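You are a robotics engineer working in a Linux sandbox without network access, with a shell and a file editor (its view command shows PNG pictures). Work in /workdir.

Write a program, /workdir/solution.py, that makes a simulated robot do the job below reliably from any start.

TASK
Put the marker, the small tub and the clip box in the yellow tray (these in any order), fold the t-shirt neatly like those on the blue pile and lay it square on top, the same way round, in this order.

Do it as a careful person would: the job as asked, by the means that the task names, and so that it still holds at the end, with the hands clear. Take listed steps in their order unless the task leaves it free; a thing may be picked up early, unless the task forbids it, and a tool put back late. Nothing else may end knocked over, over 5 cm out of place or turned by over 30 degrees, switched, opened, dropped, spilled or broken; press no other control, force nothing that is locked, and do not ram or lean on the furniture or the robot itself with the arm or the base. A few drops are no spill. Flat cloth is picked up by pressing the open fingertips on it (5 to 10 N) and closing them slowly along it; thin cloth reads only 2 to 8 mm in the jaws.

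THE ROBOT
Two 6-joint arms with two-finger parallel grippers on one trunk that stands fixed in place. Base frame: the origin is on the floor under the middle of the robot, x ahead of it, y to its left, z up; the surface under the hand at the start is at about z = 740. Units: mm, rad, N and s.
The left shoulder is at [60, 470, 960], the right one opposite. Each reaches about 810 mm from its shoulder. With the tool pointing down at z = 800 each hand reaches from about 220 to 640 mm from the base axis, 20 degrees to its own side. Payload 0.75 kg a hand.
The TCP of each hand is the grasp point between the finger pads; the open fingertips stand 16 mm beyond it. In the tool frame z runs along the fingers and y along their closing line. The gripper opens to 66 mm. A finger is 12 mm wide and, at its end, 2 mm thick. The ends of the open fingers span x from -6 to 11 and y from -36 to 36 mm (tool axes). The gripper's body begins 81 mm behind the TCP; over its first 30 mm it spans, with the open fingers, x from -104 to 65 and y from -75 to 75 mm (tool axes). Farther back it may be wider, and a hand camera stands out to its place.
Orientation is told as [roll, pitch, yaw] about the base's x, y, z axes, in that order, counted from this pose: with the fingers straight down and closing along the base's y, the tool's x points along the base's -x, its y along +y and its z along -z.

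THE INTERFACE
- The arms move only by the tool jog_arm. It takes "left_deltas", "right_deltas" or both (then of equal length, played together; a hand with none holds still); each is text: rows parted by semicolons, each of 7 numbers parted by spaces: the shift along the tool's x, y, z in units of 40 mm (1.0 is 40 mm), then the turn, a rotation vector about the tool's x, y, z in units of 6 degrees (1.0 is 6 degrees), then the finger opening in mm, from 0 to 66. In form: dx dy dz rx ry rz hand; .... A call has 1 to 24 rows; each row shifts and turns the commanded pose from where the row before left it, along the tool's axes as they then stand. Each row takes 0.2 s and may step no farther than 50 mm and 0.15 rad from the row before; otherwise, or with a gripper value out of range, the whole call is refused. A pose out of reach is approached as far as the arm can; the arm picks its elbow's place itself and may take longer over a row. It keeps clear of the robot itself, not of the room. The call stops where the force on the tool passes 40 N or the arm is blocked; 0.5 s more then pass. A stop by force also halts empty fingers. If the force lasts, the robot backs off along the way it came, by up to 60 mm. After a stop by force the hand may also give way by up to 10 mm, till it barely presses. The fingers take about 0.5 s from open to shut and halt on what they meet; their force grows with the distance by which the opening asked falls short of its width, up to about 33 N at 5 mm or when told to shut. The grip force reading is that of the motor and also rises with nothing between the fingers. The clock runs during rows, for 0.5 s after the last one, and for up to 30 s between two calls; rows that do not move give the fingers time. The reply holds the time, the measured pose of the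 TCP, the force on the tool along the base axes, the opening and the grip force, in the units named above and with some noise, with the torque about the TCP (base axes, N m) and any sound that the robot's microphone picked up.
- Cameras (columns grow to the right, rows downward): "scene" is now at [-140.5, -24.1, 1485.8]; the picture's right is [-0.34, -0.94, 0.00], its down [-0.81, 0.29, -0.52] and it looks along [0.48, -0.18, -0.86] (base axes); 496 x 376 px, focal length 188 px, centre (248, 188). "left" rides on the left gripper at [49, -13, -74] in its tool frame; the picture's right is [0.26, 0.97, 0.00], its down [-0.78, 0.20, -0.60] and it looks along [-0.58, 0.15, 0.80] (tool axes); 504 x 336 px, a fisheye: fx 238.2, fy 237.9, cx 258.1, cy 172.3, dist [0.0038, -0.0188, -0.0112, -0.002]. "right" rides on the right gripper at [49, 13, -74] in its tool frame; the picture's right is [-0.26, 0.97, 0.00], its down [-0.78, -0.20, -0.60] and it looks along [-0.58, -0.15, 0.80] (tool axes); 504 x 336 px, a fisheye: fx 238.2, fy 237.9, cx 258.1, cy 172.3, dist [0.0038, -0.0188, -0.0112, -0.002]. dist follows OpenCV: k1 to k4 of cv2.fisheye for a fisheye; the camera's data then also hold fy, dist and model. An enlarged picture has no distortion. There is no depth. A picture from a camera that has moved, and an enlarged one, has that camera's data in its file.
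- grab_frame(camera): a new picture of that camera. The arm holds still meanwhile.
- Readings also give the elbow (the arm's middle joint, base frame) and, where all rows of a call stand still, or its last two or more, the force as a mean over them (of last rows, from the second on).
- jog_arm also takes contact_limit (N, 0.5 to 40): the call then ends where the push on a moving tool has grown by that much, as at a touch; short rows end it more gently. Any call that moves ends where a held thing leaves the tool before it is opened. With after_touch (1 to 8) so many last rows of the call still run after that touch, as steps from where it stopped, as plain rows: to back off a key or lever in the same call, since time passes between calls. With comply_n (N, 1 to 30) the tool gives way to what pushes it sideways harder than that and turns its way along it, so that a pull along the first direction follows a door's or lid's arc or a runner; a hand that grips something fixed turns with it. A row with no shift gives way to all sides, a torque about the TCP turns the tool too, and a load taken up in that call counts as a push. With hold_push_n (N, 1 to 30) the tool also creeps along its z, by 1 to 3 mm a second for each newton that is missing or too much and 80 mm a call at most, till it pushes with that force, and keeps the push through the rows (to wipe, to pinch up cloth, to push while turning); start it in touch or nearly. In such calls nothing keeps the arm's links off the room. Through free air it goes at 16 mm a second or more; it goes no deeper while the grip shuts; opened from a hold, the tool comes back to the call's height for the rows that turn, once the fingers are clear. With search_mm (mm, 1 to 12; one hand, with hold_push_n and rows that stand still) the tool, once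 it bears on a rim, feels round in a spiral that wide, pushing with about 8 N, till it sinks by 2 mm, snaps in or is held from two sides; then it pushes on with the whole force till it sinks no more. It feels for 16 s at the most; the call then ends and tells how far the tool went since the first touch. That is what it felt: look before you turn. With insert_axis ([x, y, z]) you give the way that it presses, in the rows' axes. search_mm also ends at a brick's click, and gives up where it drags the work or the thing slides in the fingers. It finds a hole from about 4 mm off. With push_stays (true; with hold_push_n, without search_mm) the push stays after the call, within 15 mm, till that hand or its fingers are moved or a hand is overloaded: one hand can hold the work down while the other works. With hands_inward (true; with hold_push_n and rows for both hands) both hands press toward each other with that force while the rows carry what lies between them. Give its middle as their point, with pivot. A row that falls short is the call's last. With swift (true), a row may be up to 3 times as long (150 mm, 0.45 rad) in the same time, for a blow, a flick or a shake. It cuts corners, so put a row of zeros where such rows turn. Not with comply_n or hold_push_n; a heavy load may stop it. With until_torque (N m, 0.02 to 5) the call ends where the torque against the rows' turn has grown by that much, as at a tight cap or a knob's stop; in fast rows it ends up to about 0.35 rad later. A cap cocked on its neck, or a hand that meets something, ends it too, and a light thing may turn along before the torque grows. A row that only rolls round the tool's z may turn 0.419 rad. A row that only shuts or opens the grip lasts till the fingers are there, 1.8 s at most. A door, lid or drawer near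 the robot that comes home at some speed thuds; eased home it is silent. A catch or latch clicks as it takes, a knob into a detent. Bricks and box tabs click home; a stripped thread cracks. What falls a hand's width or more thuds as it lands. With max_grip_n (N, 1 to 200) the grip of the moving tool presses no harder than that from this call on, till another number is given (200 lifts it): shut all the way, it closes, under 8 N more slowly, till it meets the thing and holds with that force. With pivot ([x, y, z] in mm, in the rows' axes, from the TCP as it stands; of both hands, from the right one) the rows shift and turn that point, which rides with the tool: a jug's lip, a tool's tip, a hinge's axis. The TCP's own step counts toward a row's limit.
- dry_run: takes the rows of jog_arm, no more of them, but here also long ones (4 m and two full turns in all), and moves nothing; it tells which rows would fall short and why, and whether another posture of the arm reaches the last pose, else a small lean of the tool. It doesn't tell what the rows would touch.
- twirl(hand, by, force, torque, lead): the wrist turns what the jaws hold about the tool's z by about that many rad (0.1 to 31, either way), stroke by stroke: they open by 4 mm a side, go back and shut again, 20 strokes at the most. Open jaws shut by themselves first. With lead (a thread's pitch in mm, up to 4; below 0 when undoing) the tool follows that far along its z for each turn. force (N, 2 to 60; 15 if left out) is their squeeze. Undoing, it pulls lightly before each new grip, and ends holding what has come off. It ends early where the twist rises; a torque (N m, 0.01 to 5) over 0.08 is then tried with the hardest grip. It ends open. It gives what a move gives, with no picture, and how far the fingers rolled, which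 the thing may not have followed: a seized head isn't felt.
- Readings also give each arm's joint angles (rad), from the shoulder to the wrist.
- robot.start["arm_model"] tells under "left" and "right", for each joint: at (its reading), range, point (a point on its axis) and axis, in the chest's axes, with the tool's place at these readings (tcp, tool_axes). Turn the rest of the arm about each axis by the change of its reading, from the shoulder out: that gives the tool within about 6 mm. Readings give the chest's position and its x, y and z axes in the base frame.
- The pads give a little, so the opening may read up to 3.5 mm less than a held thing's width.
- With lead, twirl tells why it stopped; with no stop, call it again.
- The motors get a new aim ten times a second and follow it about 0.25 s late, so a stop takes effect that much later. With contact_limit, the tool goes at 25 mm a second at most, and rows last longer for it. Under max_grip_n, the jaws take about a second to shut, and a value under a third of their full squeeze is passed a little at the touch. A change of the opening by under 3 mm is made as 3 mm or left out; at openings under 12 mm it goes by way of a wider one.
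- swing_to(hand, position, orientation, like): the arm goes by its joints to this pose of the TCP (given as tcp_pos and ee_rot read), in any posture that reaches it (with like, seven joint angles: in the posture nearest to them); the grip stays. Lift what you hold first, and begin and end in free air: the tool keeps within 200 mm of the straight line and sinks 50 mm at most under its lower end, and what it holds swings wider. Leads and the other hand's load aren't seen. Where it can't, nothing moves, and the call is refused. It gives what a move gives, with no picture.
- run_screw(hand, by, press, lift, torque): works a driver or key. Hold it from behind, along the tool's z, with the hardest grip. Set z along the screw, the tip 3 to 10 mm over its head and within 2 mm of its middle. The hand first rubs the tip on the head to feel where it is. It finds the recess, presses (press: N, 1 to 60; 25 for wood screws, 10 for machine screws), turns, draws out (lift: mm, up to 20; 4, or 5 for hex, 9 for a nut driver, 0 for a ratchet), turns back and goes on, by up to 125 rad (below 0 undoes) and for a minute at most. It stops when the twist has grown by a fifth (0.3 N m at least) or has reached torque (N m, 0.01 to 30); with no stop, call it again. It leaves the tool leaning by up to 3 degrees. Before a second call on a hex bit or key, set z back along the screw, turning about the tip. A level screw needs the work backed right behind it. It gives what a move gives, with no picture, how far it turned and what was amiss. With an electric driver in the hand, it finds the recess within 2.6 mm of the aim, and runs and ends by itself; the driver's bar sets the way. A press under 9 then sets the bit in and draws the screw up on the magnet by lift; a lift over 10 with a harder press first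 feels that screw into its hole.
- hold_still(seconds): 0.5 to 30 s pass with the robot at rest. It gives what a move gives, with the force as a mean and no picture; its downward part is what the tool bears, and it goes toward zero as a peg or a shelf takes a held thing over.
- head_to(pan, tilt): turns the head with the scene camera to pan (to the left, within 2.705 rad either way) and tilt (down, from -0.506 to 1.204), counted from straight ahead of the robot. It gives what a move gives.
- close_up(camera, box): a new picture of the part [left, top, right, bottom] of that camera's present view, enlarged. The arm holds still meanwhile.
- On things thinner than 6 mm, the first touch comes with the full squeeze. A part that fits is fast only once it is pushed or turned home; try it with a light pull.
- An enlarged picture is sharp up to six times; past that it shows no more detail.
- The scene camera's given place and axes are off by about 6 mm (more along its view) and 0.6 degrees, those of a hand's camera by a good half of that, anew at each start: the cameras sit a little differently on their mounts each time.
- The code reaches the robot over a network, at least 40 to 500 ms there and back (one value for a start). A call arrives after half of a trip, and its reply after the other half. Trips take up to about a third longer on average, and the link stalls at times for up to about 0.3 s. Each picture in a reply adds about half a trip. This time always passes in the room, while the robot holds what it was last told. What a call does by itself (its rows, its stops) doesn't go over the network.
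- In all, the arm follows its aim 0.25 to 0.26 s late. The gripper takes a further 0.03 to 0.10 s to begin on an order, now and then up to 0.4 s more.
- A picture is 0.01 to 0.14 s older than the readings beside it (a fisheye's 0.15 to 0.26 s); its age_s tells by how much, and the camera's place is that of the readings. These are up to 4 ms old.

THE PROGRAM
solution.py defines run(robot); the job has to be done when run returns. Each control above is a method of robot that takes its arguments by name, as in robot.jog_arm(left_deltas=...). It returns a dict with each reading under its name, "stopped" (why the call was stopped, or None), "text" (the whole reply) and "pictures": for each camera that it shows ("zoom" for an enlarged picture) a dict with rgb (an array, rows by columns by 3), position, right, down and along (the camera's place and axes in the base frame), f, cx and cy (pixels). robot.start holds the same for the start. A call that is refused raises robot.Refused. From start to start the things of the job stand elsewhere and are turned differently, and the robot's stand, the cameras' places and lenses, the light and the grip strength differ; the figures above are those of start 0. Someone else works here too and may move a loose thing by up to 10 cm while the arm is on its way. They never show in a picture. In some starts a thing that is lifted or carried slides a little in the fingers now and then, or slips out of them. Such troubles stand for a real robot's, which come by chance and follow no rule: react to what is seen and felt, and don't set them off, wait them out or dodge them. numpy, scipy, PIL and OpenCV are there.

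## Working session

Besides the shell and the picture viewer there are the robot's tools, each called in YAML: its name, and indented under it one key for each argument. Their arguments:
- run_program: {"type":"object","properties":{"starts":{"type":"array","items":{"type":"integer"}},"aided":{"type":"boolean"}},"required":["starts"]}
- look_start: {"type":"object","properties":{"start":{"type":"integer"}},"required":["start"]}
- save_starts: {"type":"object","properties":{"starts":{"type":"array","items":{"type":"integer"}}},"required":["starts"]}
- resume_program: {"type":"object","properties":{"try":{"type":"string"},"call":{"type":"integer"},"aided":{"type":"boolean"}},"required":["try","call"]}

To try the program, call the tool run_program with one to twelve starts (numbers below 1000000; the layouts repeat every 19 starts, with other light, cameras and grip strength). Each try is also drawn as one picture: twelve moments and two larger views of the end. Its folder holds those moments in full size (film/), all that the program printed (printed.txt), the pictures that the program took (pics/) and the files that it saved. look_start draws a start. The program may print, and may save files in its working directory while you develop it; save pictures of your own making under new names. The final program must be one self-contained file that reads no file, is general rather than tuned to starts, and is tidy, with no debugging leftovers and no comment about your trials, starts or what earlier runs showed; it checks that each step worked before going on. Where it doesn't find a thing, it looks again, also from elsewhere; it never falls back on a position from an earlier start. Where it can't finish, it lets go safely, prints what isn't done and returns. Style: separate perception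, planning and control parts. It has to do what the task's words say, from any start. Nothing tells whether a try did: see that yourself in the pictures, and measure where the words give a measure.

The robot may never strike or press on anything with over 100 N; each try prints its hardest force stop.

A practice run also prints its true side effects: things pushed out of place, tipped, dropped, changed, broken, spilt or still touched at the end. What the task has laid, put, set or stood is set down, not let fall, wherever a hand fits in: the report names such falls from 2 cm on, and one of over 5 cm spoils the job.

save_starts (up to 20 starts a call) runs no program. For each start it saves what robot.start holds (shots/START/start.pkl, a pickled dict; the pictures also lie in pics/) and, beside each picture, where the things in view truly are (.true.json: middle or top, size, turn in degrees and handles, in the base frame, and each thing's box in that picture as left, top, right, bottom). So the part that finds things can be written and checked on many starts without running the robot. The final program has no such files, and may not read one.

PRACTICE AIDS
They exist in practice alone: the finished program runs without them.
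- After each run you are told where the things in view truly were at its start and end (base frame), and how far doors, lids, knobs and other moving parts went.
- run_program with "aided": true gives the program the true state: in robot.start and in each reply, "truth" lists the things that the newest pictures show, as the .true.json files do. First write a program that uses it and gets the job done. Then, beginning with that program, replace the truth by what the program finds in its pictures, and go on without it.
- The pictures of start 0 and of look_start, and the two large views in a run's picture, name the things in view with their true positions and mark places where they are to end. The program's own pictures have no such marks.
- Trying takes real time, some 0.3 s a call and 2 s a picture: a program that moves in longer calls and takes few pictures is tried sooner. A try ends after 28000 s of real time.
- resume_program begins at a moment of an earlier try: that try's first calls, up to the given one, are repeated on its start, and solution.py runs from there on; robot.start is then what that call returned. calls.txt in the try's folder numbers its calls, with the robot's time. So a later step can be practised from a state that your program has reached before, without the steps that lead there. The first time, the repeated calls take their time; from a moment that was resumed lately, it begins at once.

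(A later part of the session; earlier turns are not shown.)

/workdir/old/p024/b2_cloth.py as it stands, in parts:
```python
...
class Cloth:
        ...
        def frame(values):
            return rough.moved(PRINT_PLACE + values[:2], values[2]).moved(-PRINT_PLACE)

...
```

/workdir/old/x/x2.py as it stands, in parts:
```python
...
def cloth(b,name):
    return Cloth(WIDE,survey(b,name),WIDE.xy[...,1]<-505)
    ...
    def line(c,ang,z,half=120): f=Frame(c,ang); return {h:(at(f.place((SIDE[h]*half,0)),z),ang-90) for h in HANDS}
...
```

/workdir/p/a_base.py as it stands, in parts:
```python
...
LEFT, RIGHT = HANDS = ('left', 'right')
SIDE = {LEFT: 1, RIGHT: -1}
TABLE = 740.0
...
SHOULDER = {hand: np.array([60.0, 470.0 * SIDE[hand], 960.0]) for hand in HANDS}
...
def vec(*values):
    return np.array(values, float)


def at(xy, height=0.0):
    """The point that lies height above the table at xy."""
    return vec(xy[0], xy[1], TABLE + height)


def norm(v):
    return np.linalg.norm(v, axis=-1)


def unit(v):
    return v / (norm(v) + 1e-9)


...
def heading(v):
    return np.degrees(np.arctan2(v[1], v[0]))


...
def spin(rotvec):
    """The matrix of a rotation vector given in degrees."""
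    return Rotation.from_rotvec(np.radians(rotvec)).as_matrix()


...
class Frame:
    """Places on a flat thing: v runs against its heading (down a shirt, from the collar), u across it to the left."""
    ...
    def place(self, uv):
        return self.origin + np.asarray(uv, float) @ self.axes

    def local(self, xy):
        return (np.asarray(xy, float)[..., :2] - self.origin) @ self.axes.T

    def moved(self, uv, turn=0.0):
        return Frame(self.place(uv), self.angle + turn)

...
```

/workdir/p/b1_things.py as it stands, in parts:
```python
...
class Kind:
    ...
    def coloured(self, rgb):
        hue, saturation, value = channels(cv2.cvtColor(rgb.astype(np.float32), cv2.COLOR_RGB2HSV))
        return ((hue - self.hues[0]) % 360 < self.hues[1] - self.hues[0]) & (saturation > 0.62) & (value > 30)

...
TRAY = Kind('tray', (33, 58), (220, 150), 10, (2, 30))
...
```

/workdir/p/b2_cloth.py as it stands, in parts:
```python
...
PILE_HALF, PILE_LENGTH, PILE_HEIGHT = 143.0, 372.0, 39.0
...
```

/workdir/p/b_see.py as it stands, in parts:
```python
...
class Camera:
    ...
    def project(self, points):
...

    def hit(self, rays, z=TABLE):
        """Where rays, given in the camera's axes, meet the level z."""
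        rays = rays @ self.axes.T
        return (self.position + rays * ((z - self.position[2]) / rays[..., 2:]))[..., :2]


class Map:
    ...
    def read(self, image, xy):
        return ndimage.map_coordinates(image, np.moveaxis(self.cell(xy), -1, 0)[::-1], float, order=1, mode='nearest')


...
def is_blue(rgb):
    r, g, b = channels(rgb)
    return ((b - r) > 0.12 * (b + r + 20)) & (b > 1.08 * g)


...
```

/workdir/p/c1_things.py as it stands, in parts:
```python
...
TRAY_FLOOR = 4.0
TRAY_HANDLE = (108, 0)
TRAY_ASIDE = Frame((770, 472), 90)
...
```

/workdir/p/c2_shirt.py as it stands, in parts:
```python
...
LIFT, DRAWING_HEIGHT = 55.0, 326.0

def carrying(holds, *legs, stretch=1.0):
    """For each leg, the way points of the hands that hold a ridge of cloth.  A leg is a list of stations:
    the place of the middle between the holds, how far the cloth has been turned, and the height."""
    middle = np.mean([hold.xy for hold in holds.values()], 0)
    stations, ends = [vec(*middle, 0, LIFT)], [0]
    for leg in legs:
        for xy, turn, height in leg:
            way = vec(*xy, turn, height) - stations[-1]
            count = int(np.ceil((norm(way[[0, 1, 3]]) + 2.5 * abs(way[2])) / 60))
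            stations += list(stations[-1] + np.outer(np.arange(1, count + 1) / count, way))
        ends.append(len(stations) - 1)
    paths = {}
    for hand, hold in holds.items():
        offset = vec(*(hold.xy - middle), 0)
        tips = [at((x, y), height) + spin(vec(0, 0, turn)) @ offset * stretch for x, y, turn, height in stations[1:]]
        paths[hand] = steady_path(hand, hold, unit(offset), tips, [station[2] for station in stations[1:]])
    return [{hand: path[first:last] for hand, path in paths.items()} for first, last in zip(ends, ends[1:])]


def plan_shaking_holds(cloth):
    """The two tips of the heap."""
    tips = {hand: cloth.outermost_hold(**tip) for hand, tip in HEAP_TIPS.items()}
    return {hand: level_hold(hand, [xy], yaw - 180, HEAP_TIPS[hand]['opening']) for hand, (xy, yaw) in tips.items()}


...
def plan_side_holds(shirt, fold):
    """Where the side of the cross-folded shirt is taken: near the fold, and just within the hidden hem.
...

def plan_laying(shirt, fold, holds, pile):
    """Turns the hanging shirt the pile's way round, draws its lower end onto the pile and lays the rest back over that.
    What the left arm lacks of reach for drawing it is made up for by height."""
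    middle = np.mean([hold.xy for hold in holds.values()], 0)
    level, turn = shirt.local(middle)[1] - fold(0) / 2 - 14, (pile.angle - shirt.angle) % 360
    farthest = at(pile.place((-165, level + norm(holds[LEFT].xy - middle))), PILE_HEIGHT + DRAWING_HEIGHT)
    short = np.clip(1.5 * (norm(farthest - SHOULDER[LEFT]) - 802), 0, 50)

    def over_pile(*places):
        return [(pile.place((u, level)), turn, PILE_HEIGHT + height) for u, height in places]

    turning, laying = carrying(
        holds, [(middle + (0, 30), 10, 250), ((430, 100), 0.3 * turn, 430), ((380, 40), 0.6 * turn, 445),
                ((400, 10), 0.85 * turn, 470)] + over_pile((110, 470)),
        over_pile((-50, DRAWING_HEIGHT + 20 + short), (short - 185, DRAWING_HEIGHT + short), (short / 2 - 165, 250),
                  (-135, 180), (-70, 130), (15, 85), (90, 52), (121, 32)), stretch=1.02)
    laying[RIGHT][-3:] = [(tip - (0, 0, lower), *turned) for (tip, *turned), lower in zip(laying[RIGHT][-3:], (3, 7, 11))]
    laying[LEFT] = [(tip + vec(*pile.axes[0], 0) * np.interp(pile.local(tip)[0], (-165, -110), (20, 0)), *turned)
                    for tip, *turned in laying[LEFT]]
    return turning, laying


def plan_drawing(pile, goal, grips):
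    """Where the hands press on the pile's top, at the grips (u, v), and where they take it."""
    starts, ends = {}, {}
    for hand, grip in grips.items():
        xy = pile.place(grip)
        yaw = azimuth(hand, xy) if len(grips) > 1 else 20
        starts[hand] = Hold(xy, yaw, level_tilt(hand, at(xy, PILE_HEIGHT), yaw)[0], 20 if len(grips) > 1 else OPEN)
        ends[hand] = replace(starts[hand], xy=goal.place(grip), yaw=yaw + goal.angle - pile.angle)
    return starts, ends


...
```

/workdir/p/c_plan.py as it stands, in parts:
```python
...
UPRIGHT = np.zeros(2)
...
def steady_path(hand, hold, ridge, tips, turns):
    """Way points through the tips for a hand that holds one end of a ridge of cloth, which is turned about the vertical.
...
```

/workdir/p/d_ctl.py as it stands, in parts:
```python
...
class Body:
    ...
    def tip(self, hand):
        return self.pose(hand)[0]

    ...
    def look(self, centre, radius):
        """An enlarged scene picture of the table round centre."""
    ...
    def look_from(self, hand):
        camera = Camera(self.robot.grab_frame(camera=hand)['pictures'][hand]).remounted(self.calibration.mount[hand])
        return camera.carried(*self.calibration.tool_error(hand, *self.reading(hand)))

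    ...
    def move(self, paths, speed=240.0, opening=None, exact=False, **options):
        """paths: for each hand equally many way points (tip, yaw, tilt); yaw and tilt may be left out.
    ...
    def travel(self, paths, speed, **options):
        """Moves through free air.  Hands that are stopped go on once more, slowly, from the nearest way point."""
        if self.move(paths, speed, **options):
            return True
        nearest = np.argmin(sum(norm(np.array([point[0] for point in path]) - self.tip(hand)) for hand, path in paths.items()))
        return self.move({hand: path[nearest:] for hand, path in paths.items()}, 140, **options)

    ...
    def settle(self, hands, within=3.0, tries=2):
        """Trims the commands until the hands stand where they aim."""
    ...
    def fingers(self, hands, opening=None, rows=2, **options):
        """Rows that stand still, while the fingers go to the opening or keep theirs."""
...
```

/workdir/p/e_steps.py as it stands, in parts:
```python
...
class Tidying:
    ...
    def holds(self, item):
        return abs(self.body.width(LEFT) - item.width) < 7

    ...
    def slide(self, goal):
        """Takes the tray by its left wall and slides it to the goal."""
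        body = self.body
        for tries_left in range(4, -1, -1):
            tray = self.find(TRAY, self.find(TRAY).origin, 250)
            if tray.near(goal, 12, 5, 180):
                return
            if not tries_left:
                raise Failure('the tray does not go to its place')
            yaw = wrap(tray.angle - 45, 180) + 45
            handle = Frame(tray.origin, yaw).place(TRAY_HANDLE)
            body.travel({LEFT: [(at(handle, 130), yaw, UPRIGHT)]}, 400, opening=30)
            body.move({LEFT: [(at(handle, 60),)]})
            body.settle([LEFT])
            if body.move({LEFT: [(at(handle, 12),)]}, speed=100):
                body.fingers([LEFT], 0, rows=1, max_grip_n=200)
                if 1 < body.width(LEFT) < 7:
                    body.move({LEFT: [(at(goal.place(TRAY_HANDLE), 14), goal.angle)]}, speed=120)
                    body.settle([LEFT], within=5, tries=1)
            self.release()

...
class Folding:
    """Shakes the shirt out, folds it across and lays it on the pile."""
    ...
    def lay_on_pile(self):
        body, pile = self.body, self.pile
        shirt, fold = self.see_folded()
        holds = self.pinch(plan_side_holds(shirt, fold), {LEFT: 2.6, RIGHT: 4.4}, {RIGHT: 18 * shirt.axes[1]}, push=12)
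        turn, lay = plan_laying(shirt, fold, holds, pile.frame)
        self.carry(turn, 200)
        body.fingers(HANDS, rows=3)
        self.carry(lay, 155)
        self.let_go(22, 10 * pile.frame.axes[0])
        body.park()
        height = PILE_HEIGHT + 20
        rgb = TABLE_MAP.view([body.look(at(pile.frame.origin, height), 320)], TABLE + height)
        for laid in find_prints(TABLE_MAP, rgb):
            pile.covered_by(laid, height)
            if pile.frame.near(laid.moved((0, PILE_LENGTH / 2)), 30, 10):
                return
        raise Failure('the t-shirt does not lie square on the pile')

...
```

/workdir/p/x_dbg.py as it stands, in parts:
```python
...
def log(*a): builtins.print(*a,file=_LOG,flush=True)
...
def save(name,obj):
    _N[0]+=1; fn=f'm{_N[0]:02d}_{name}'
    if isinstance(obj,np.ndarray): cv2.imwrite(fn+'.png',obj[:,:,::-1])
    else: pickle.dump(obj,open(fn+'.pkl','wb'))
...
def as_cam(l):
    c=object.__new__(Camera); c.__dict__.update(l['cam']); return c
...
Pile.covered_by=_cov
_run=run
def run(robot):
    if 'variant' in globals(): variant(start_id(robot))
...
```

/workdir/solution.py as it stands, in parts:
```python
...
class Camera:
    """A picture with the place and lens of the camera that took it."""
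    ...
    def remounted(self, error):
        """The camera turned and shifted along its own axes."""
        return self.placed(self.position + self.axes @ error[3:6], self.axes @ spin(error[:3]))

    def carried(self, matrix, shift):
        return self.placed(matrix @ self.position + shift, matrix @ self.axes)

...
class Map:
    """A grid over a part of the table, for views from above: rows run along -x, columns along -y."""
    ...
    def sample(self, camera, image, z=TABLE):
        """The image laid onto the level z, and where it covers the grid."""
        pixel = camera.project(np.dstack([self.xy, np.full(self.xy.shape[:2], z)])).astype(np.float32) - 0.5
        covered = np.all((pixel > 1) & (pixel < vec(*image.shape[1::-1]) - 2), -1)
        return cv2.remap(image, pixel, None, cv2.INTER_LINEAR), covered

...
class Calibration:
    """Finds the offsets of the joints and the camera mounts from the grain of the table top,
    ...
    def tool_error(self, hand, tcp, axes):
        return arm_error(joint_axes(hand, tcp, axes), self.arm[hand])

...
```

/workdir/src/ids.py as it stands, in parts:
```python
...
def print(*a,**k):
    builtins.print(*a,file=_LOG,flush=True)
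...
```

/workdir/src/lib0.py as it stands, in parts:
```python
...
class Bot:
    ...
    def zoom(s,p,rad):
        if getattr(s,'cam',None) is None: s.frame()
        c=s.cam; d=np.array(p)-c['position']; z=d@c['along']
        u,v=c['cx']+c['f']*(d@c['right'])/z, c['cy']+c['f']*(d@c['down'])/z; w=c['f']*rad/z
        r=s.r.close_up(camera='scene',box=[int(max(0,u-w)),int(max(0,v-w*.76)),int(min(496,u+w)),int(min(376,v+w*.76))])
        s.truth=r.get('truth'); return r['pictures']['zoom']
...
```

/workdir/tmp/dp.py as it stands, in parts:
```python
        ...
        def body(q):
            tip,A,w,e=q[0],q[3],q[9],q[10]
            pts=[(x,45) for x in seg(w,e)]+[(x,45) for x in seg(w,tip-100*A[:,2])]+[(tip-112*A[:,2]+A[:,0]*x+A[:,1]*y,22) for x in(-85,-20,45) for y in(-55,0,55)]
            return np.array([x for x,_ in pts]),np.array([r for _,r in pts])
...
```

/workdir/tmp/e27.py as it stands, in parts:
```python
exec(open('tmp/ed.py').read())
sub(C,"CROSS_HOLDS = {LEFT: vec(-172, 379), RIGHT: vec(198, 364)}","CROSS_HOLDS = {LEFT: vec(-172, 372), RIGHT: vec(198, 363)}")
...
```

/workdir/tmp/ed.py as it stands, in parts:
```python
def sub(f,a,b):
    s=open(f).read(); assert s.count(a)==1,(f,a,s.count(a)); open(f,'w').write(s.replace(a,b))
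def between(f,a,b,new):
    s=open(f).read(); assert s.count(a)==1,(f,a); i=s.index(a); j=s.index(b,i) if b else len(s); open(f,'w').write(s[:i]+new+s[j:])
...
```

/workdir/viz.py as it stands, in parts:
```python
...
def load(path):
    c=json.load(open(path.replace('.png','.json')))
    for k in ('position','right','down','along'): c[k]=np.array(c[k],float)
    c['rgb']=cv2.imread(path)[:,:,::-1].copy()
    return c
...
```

View /workdir/tmp/a.png

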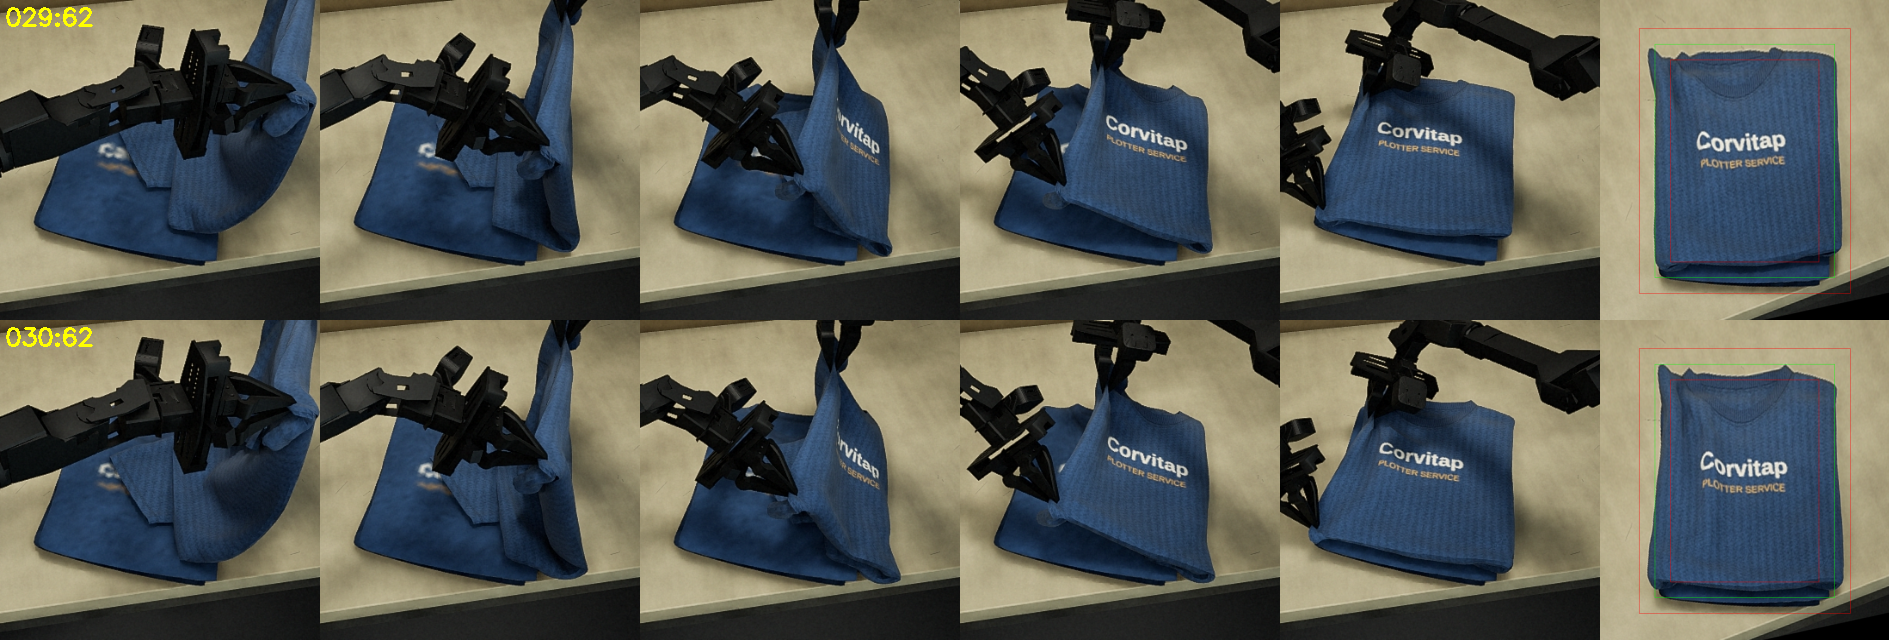

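View /workdir/tmp/b.png

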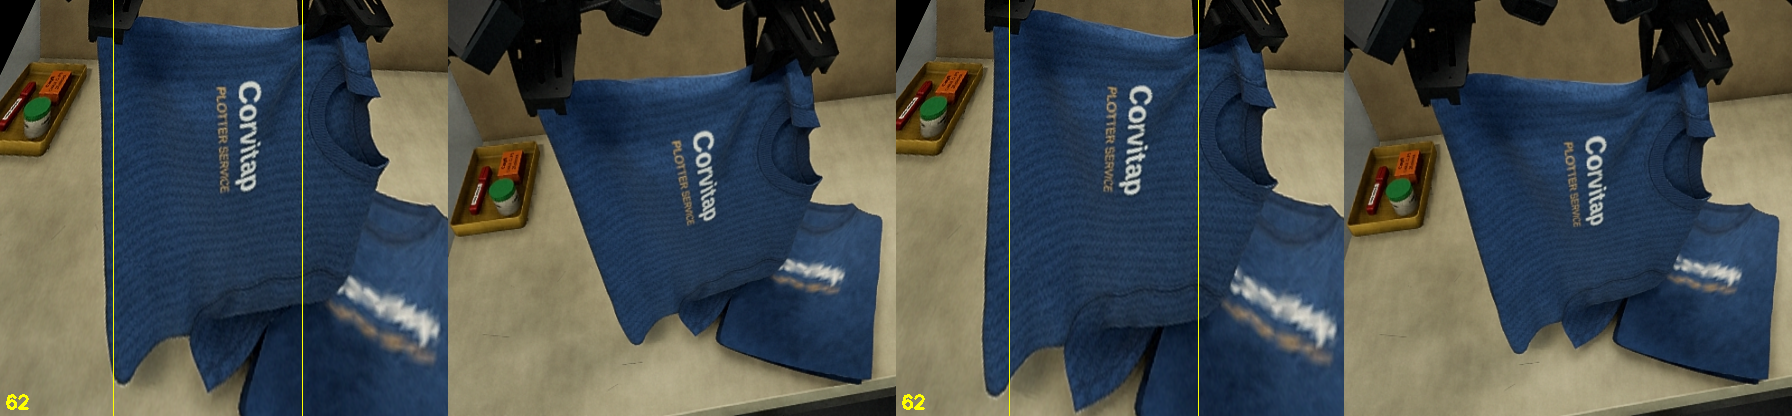

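```bash
cd /workdir && cat > tmp/e31.py <<'EOF'
exec(open('tmp/ed.py').read())
between(C,'def carrying(','def plan_shaking_holds','''def carrying(holds, *legs, stretch=1.0):
    """For each leg, the way points of the hands that hold a ridge of cloth.  A leg is a list of stations: the place of
    the middle between the holds, how far the cloth has been turned, the height, and how much higher the left hand is."""
    middle = np.mean([hold.xy for hold in holds.values()], 0)
    stations, ends = [vec(*middle, 0, LIFT, 0)], [0]
    for leg in legs:
        for xy, *rest in leg:
            way = vec(*xy, *rest, 0)[:5] - stations[-1]
            count = int(np.ceil((norm(way[[0, 1, 3]]) + 2.5 * abs(way[2])) / 60))
            stations += list(stations[-1] + np.outer(np.arange(1, count + 1) / count, way))
        ends.append(len(stations) - 1)
    paths = {}
    for hand, hold in holds.items():
        offset = vec(*(hold.xy - middle), 0)
        tips = [at((x, y), height + SIDE[hand] * rise / 2) + spin(vec(0, 0, turn)) @ offset * stretch
                for x, y, turn, height, rise in stations[1:]]
        paths[hand] = steady_path(hand, hold, unit(offset), tips, [station[2] for station in stations[1:]])
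    return [{hand: path[first:last] for hand, path in paths.items()} for first, last in zip(ends, ends[1:])]


''')
between(C,'def plan_laying(','def plan_drawing','''def plan_laying(shirt, fold, holds, pile, skew=0.0):
    """Shows the hanging shirt to the camera, turns it the pile's way round, draws its lower end onto the pile and lays
    the rest back over that.  skew is how much farther up the cloth the left hand holds it than the right one.
    What the left arm lacks of reach for the drawing is made up for by height."""
    span, middle = holds[LEFT].xy - holds[RIGHT].xy, np.mean([hold.xy for hold in holds.values()], 0)
    level, turn = shirt.local(middle)[1] - fold(0) / 2 - 14, (pile.angle - shirt.angle) % 360
    farthest = at(pile.place((-165, level + norm(span) / 2)), PILE_HEIGHT + DRAWING_HEIGHT)
    short = np.clip(1.5 * (norm(farthest - SHOULDER[LEFT]) - 802), 0, 50)

    def over_pile(u, height, lead=0.0, rise=0.0):
        return pile.place((u, level)), turn - np.degrees(lead / norm(span)), PILE_HEIGHT + height, rise

    return carrying(
        holds, [(middle + (0, 30), 10, 250), ((430, 100), 48, 430), ((380, 40), 95, 445), ((387, 30), 110, 455)],
        [((400, 10), 135, 470, skew), over_pile(110, 470, 0, skew)],
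        [over_pile(-50, DRAWING_HEIGHT + 20 + short, 0, skew), over_pile(short - 175, DRAWING_HEIGHT + short, 20, skew)],
        [over_pile(short / 2 - 153, 270, 14, skew), over_pile(-115, 225, 0.2 * skew, skew)],
        [over_pile(-45, 165, 0.5 * skew, 0.8 * skew), over_pile(30, 105, 0.7 * skew, 0.5 * skew)],
        [over_pile(90, 55, 0.7 * skew, 7 + 0.2 * skew), over_pile(120, 27, 0.7 * skew + 3, 11)], stretch=1.02)


''')
s=open(B).read()
s+='''

def hanging_skew(camera, left, right):
    """How much higher than the right hand the left one has to be for the edge of the cloth beside it to hang plumb."""
    outward, depths, steps = unit((left - right) * (1, 1, 0)), np.arange(60.0, 301.0, 10.0), np.arange(110.0, -70.0, -1.0)
    blue = camera.read(is_blue(camera.rgb), left + steps[:, None] * outward - depths[:, None, None] * vec(0, 0, 1)) > 0.5
    found = blue.any(1) & ~blue[:, 0]
    if found.mean() < 0.6:
        return 0.0
    slope = theilslopes(steps[blue.argmax(1)][found], depths[found])[0]
    return np.clip(left[2] - right[2] - slope * norm(left - right), -30, 35)
'''
open(B,'w').write(s)
sub(S,'''    def hit(self, rays''','''    def read(self, image, points):
        """What the image, which is of the picture's size, holds where the points are seen."""
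        return ndimage.map_coordinates(image, np.moveaxis(self.project(points) - 0.5, -1, 0)[::-1], float, order=1)

    def hit(self, rays''')
s=open(B1).read()
s+='''

def wall_offset(camera, wall):
    """How far beyond the frame's origin, along u, the camera above it sees the outside of the tray's rim."""
    steps = np.arange(30.0, -30.0, -1.0)
    places = wall.place(np.stack(np.meshgrid(steps, (16, 24, 32)), -1))
    yellow = camera.read(TRAY.coloured(camera.rgb), np.insert(places, 2, TABLE + TRAY.heights[1], -1)).mean(0) > 0.5
    return steps[np.argmax(yellow)] if yellow.any() and not yellow[0] else 0.0
'''
open(B1,'w').write(s)
sub(E,'''            handle = Frame(tray.origin, yaw).place(TRAY_HANDLE)
            body.travel({LEFT: [(at(handle, 130), yaw, UPRIGHT)]}, 400, opening=30)
            body.move({LEFT: [(at(handle, 60),)]})
            body.settle([LEFT])
            if body.move({LEFT: [(at(handle, 12),)]}, speed=100):
''','''            wall = Frame(tray.origin, yaw).moved(TRAY_HANDLE)
            body.travel({LEFT: [(at(wall.origin, 130), yaw, UPRIGHT)]}, 400, opening=36)
            body.move({LEFT: [(at(wall.origin, 55),)]})
            body.fingers([LEFT])
            handle = wall.place((wall_offset(body.look_from(LEFT), wall) - 2, 0))
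            body.move({LEFT: [(at(handle, 50),)]})
            body.settle([LEFT])
            if body.move({LEFT: [(at(handle, 12),)]}, speed=100):
''')
sub(C1,'TRAY_HANDLE = (108, 0)','TRAY_HANDLE = (108, -6)')
sub(E,'''        turn, lay = plan_laying(shirt, fold, holds, pile.frame)
        self.carry(turn, 200)
        body.fingers(HANDS, rows=3)
        self.carry(lay, 155)
''','''        self.carry(plan_laying(shirt, fold, holds, pile.frame)[0], 200)
        body.fingers(HANDS, rows=3)
        left, right = (body.tip(hand) for hand in HANDS)
        skew = hanging_skew(body.look(left - (0, 0, 170), 280), left, right)
        _, turn, *laying = plan_laying(shirt, fold, holds, pile.frame, skew)
        self.carry(turn, 200)
        body.fingers(HANDS, rows=3)
        for leg in laying:
            self.carry(leg, 155)
''')
sub(X,"_run=run\n","""_hs=hanging_skew
def hanging_skew(c,l,r):
    o=_hs(c,l,r); save('mid',dict(LOOKS[-1],tips={LEFT:l,RIGHT:r})); log('SKEW',round(o,1),'dz',round(l[2]-r[2],1)); return o
_wo=wall_offset
def wall_offset(c,w):
    o=_wo(c,w); save('wall',dict(cam=c.__dict__,truth=None,wall=(w.origin,w.angle))); log('WALL',o); return o
_run=run
""")
EOF
python3 tmp/e31.py && cat > p/x_var.py <<'E'
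_carry=Folding.carry
def carry(s,paths,speed,**k):
    _carry(s,paths,speed,**k)
    if speed==155: s.body.look(at(s.pile.frame.place((-40,100)),150),300); save('phang',LOOKS[-1]['cam']['rgb'])
Folding.carry=carry
E
./mk.sh a_base.py b_see.py b1_things.py b2_cloth.py c_plan.py c1_things.py c2_shirt.py d_ctl.py e_steps.py x_dbg.py x_var.py && python3 - <<'E'
import os,pickle,json,glob; os.chdir('/workdir/tmp')
g={'__name__':'builtins'}; exec(open('/workdir/solution.py').read(),g); globals().update(g)
shirt=Frame((218,242),179.4); fold=np.poly1d([0,377]); pf=Frame((448,-188),-21)
for leg in plan_laying(shirt,fold,plan_side_holds(shirt,fold),pf,20):
    for a,b in zip(leg['left'],leg['right']): print(pf.local(a[0]).round(),round(a[0][2]-779),round(a[1]),a[2].round(),'|',pf.local(b[0]).round(),round(b[0][2]-779),round(b[1]),b[2].round(),round(heading(a[0]-b[0])))
    print()
for f in sorted(glob.glob('/workdir/runs/030_start62/m*_mid.pkl')):
    d=pickle.load(open(f,'rb')); print(_hs(as_cam(d),d['tips']['left'],d['tips']['right']))
import sys; sys.path.insert(0,'/workdir'); from viz import load
print(sorted(glob.glob('/workdir/runs/028_start60/pics/*left*png')))
E
```

```text
[319.  -4.] 65 -178 [19.  1.] | [235. 226.] 65 15 [24.  6.] -1
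[331.   0.] 114 -176 [19.  1.] | [237. 227.] 114 16 [24. 12.] 2
[343.   5.] 162 -173 [19.  2.] | [239. 227.] 162 18 [23. 18.] 4
[354.  10.] 211 -170 [19. -2.] | [241. 228.] 211 20 [27. 19.] 7
[361.  19.] 247 -161 [21. -4.] | [220. 219.] 247 29 [25. 18.] 14
[367.  29.] 283 -153 [25.  1.] | [200. 209.] 283 38 [24. 17.] 22
[371.  41.] 319 -145 [28.  0.] | [182. 198.] 319 46 [22. 20.] 29
[373.  55.] 355 -136 [30.  0.] | [166. 185.] 355 53 [19. 23.] 37
[374.  69.] 391 -127 [33.  1.] | [151. 171.] 391 63 [22. 26.] 45
[363.  99.] 395 -117 [30.  3.] | [124. 153.] 395 75 [18. 23.] 56
[348. 131.] 398 -106 [27.  5.] | [103. 135.] 398 88 [17. 24.] 68
[327. 162.] 402 -95 [25.  5.] | [ 87. 116.] 402 100 [16. 22.] 80
[302. 192.] 406 -85 [19.  5.] | [75. 98.] 406 113 [16. 25.] 92
[279. 210.] 416 -72 [12. -8.] | [84. 60.] 416 129 [13. 30.] 107

[253. 219.] 428 -57 [  1. -24.] | [96. 31.] 418 141 [18. 33.] 119
[224. 225.] 441 -42 [-11. -33.] | [111.   7.] 421 153 [21. 40.] 132
[189. 201.] 454 -32 [-23. -46.] | [108. -30.] 434 160 [26. 47.] 140
[153. 175.] 467 -26 [-28. -60.] | [106. -65.] 447 165 [27. 52.] 148
[116. 147.] 480 -17 [-23. -72.] | [104. -98.] 460 166 [32. 55.] 156

[ 76. 147.] 449 -20 [-29. -70.] | [ 64. -98.] 429 170 [22. 48.] 156
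[ 36. 147.] 418 -20 [-29. -70.] | [ 24. -98.] 398 173 [15. 46.] 156
[ -4. 147.] 387 -20 [-29. -70.] | [-16. -98.] 367 175 [ 6. 39.] 156
[-44. 147.] 356 -20 [-31. -75.] | [-56. -98.] 336 176 [-2. 31.] 156
[-82. 147.] 349 -17 [-29. -81.] | [-101.  -98.] 329 173 [-5. 22.] 155
[-120.  146.] 343 -10 [-16. -85.] | [-146.  -97.] 323 170 [-9. 14.] 153
[-159.  146.] 336 0 [ -4. -91.] | [-191.  -97.] 316 168 [-11.   9.] 151

[-149.  146.] 308 -4 [-11. -90.] | [-179.  -97.] 288 169 [-15.  11.] 152
[-140.  146.] 280 -10 [-17. -85.] | [-166.  -97.] 260 169 [-18.   7.] 153
[-123.  147.] 258 -14 [-21. -78.] | [-145.  -98.] 238 170 [-18.   7.] 154
[-107.  147.] 235 -18 [-24. -72.] | [-123.  -98.] 215 172 [-18.   6.] 155

[-70. 147.] 204 -22 [-27. -60.] | [-90. -98.] 186 171 [-18.   6.] 154
[-34. 147.] 173 -26 [-31. -52.] | [-56. -98.] 157 170 [-18.   7.] 154
[  5. 146.] 142 -29 [-34. -45.] | [-20. -97.] 128 171 [-16.  11.] 153
[ 43. 146.] 110 -28 [-30. -36.] | [ 17. -97.] 100 171 [-13.  16.] 153

[ 73. 146.] 85 -30 [-32. -29.] | [ 47. -97.] 75 172 [-11.  20.] 153
[103. 146.] 60 -29 [-29. -24.] | [ 77. -97.] 50 173 [-9. 24.] 153
[135. 146.] 32 -30 [-30. -24.] | [105. -97.] 22 171 [-2. 27.] 152

20.030281877491475
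23.813130647994555
['/workdir/runs/028_start60/pics/280_left.png', '/workdir/runs/028_start60/pics/286_left.png', '/workdir/runs/028_start60/pics/290_left.png']
```

```bash
cd /workdir && python3 - <<'E'
import os,pickle,json,glob,sys; sys.path.insert(0,'/workdir'); from viz import load
os.chdir('/workdir/tmp')
g={'__name__':'builtins'}; exec(open('/workdir/solution.py').read(),g); globals().update(g)
c=pickle.load(open('/workdir/runs/027_start60/m01_cal.pkl','rb')); cal=Calibration(); cal.scene,cal.arm,cal.mount=c
for n in (280,286,290):
    cam=Camera(load(f'/workdir/runs/028_start60/pics/{n}_left.png'))
    # tool pose from nominal mount
    R=np.array([[0.26,0.97,0],[-0.78,0.20,-0.60],[-0.58,0.15,0.80]]).T
    u,_,vt=np.linalg.svd(cam.axes@R.T); axes=u@vt; tcp=cam.position-axes@vec(49,-13,-74)
    true=cam.remounted(cal.mount[LEFT]).carried(*cal.tool_error(LEFT,tcp,axes))
    print(n,tcp.round(),[ (x,x-_wo(true,Frame((x,474),90))) for x in (660,670,680)])
E
python3 mock.py 7 | tail -5
```

```text
280 [653. 470. 776.] [(660, 660.0), (670, np.float64(691.0)), (680, np.float64(691.0))]
286 [646. 469. 802.] [(660, np.float64(673.0)), (670, np.float64(673.0)), (680, np.float64(673.0))]
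290 [649. 468. 876.] [(660, np.float64(674.0)), (670, np.float64(674.0)), (680, np.float64(674.0))]
push (F(438,-188;-21.0), F(562,-740;10.0), 82.0) -> F(421,-268;-3.2) contact [143.  83.]
push (F(421,-268;-3.2), F(562,-740;10.0), 1000) -> F(450,-429;23.6) contact [143.  62.]
push (F(450,-429;23.6), F(562,-740;10.0), 1000) -> F(514,-582;22.0) contact [143.  -4.]
push (F(514,-582;22.0), F(562,-740;10.0), 1000) -> F(562,-740;11.9) contact [143. -23.]
7 ok 277
```

```bash
cd /workdir && ls runs/028_start60/pics/ && python3 - <<'E'
import os,pickle,json,glob,sys; sys.path.insert(0,'/workdir'); from viz import load
os.chdir('/workdir/tmp')
g={'__name__':'builtins'}; exec(open('/workdir/solution.py').read(),g); globals().update(g)
c=pickle.load(open('/workdir/runs/027_start60/m01_cal.pkl','rb')); cal=Calibration(); cal.scene,cal.arm,cal.mount=c
Z=sorted(glob.glob('/workdir/runs/028_start60/pics/*zoom.png'))
for f,pts,z in zip(Z[-3:],[[(362,455),(388,365)],[(300,330),(330,242)],[(147,133),(180,40)]],(754,785,860)):
    cam=Camera(load(f)).remounted(cal.scene)
    px=np.array(pts)*(496/750,376/520)
    rays=np.c_[(px-cam.centre)/cam.focal,np.ones(2)]
    print(f,[ (zz,cam.hit(rays,zz).round().tolist()) for zz in (z-10,z,z+10)])
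ims=[]
for n in (280,286,290):
    cam=Camera(load(f'/workdir/runs/028_start60/pics/{n}_left.png'))
    R=np.array([[0.26,0.97,0],[-0.78,0.20,-0.60],[-0.58,0.15,0.80]]).T
    u,_,vt=np.linalg.svd(cam.axes@R.T); axes=u@vt; tcp=cam.position-axes@vec(49,-13,-74)
    true=cam.remounted(cal.mount[LEFT]).carried(*cal.tool_error(LEFT,tcp,axes))
    M=Map((600,740),(400,540),0.3); im,_=M.sample(true,true.rgb,770); m,_=M.sample(true,TRAY.coloured(true.rgb).astype(np.uint8)*255,770)
    im=im[:,:,::-1].copy(); im[cv2.Canny(m,50,100)>0]=(0,0,255)
    for x in range(620,740,20): cv2.line(im,(0,int((740-x)/.3)),(30,int((740-x)/.3)),(255,255,0)); cv2.putText(im,str(x),(32,int((740-x)/.3)+4),0,.4,(255,255,0))
    ims.append(im)
cv2.imwrite('/workdir/tmp/a.png',np.hstack(ims))
E
```

```text
280_left.json
280_left.png
282_scene.json
282_scene.png
283_zoom.json
283_zoom.png
286_left.json
286_left.png
287_zoom.json
287_zoom.png
290_left.json
290_left.png
291_zoom.json
291_zoom.png
/workdir/runs/028_start60/pics/283_zoom.png [(744, [[627.0, 473.0], [660.0, 474.0]]), (754, [[617.0, 466.0], [650.0, 467.0]]), (764, [[607.0, 460.0], [639.0, 461.0]])]
/workdir/runs/028_start60/pics/287_zoom.png [(775, [[644.0, 477.0], [677.0, 478.0]]), (785, [[633.0, 471.0], [666.0, 471.0]]), (795, [[623.0, 464.0], [655.0, 464.0]])]
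/workdir/runs/028_start60/pics/291_zoom.png [(850, [[639.0, 476.0], [673.0, 477.0]]), (860, [[627.0, 469.0], [661.0, 470.0]]), (870, [[616.0, 461.0], [649.0, 462.0]])]
```

View /workdir/tmp/a.png

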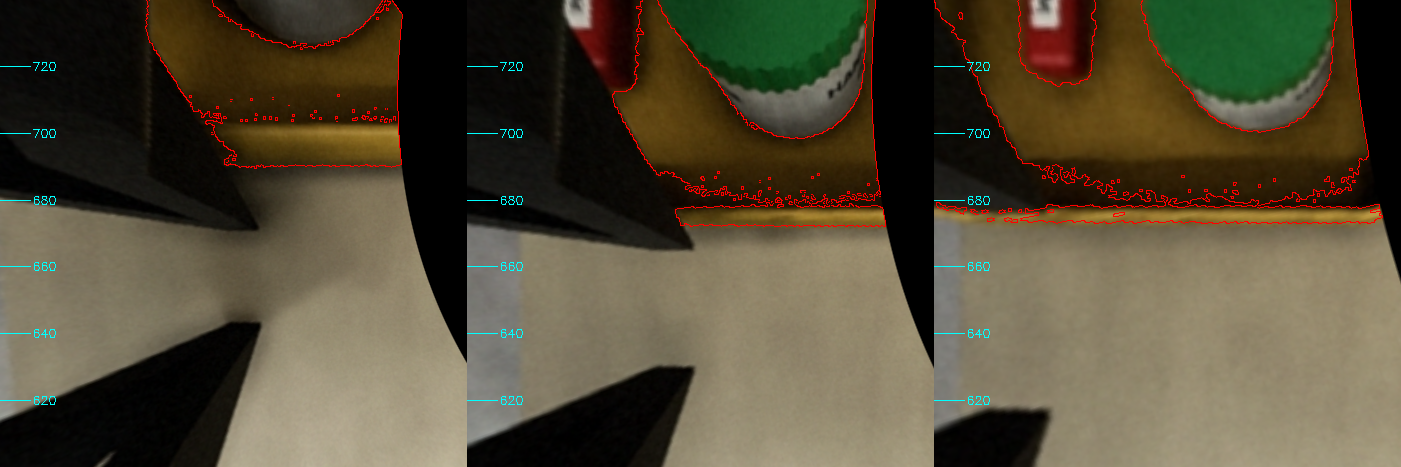

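```bash
cd /workdir && mkdir -p old/p031 && cp p/* old/p031/ 2>/dev/null; cp solution.py old/sol031.py; wc -l p/*.py solution.py; ls
```

```text
   139 p/a_base.py
    67 p/b1_things.py
    82 p/b2_cloth.py
   216 p/b_see.py
    73 p/c1_things.py
   150 p/c2_shirt.py
   113 p/c_plan.py
   277 p/d_ctl.py
   402 p/e_steps.py
    94 p/x_dbg.py
    38 p/x_lay.py
    33 p/x_probe.py
     1 p/x_res.py
    15 p/x_try.py
    18 p/x_v.py
     5 p/x_var.py
  1618 solution.py
  3341 total
big.py
cal0.py
cal1.py
cal2.py
cal3.py
cal4.py
cal5.py
cal6.py
fake.py
meas.py
mk.sh
mkres.py
mock.py
ms.py
multi.py
old
p
pics
pics.py
pz.py
runs
sag.py
shots
solution.py
src
start0
tcl.py
tmp
viz.py
```

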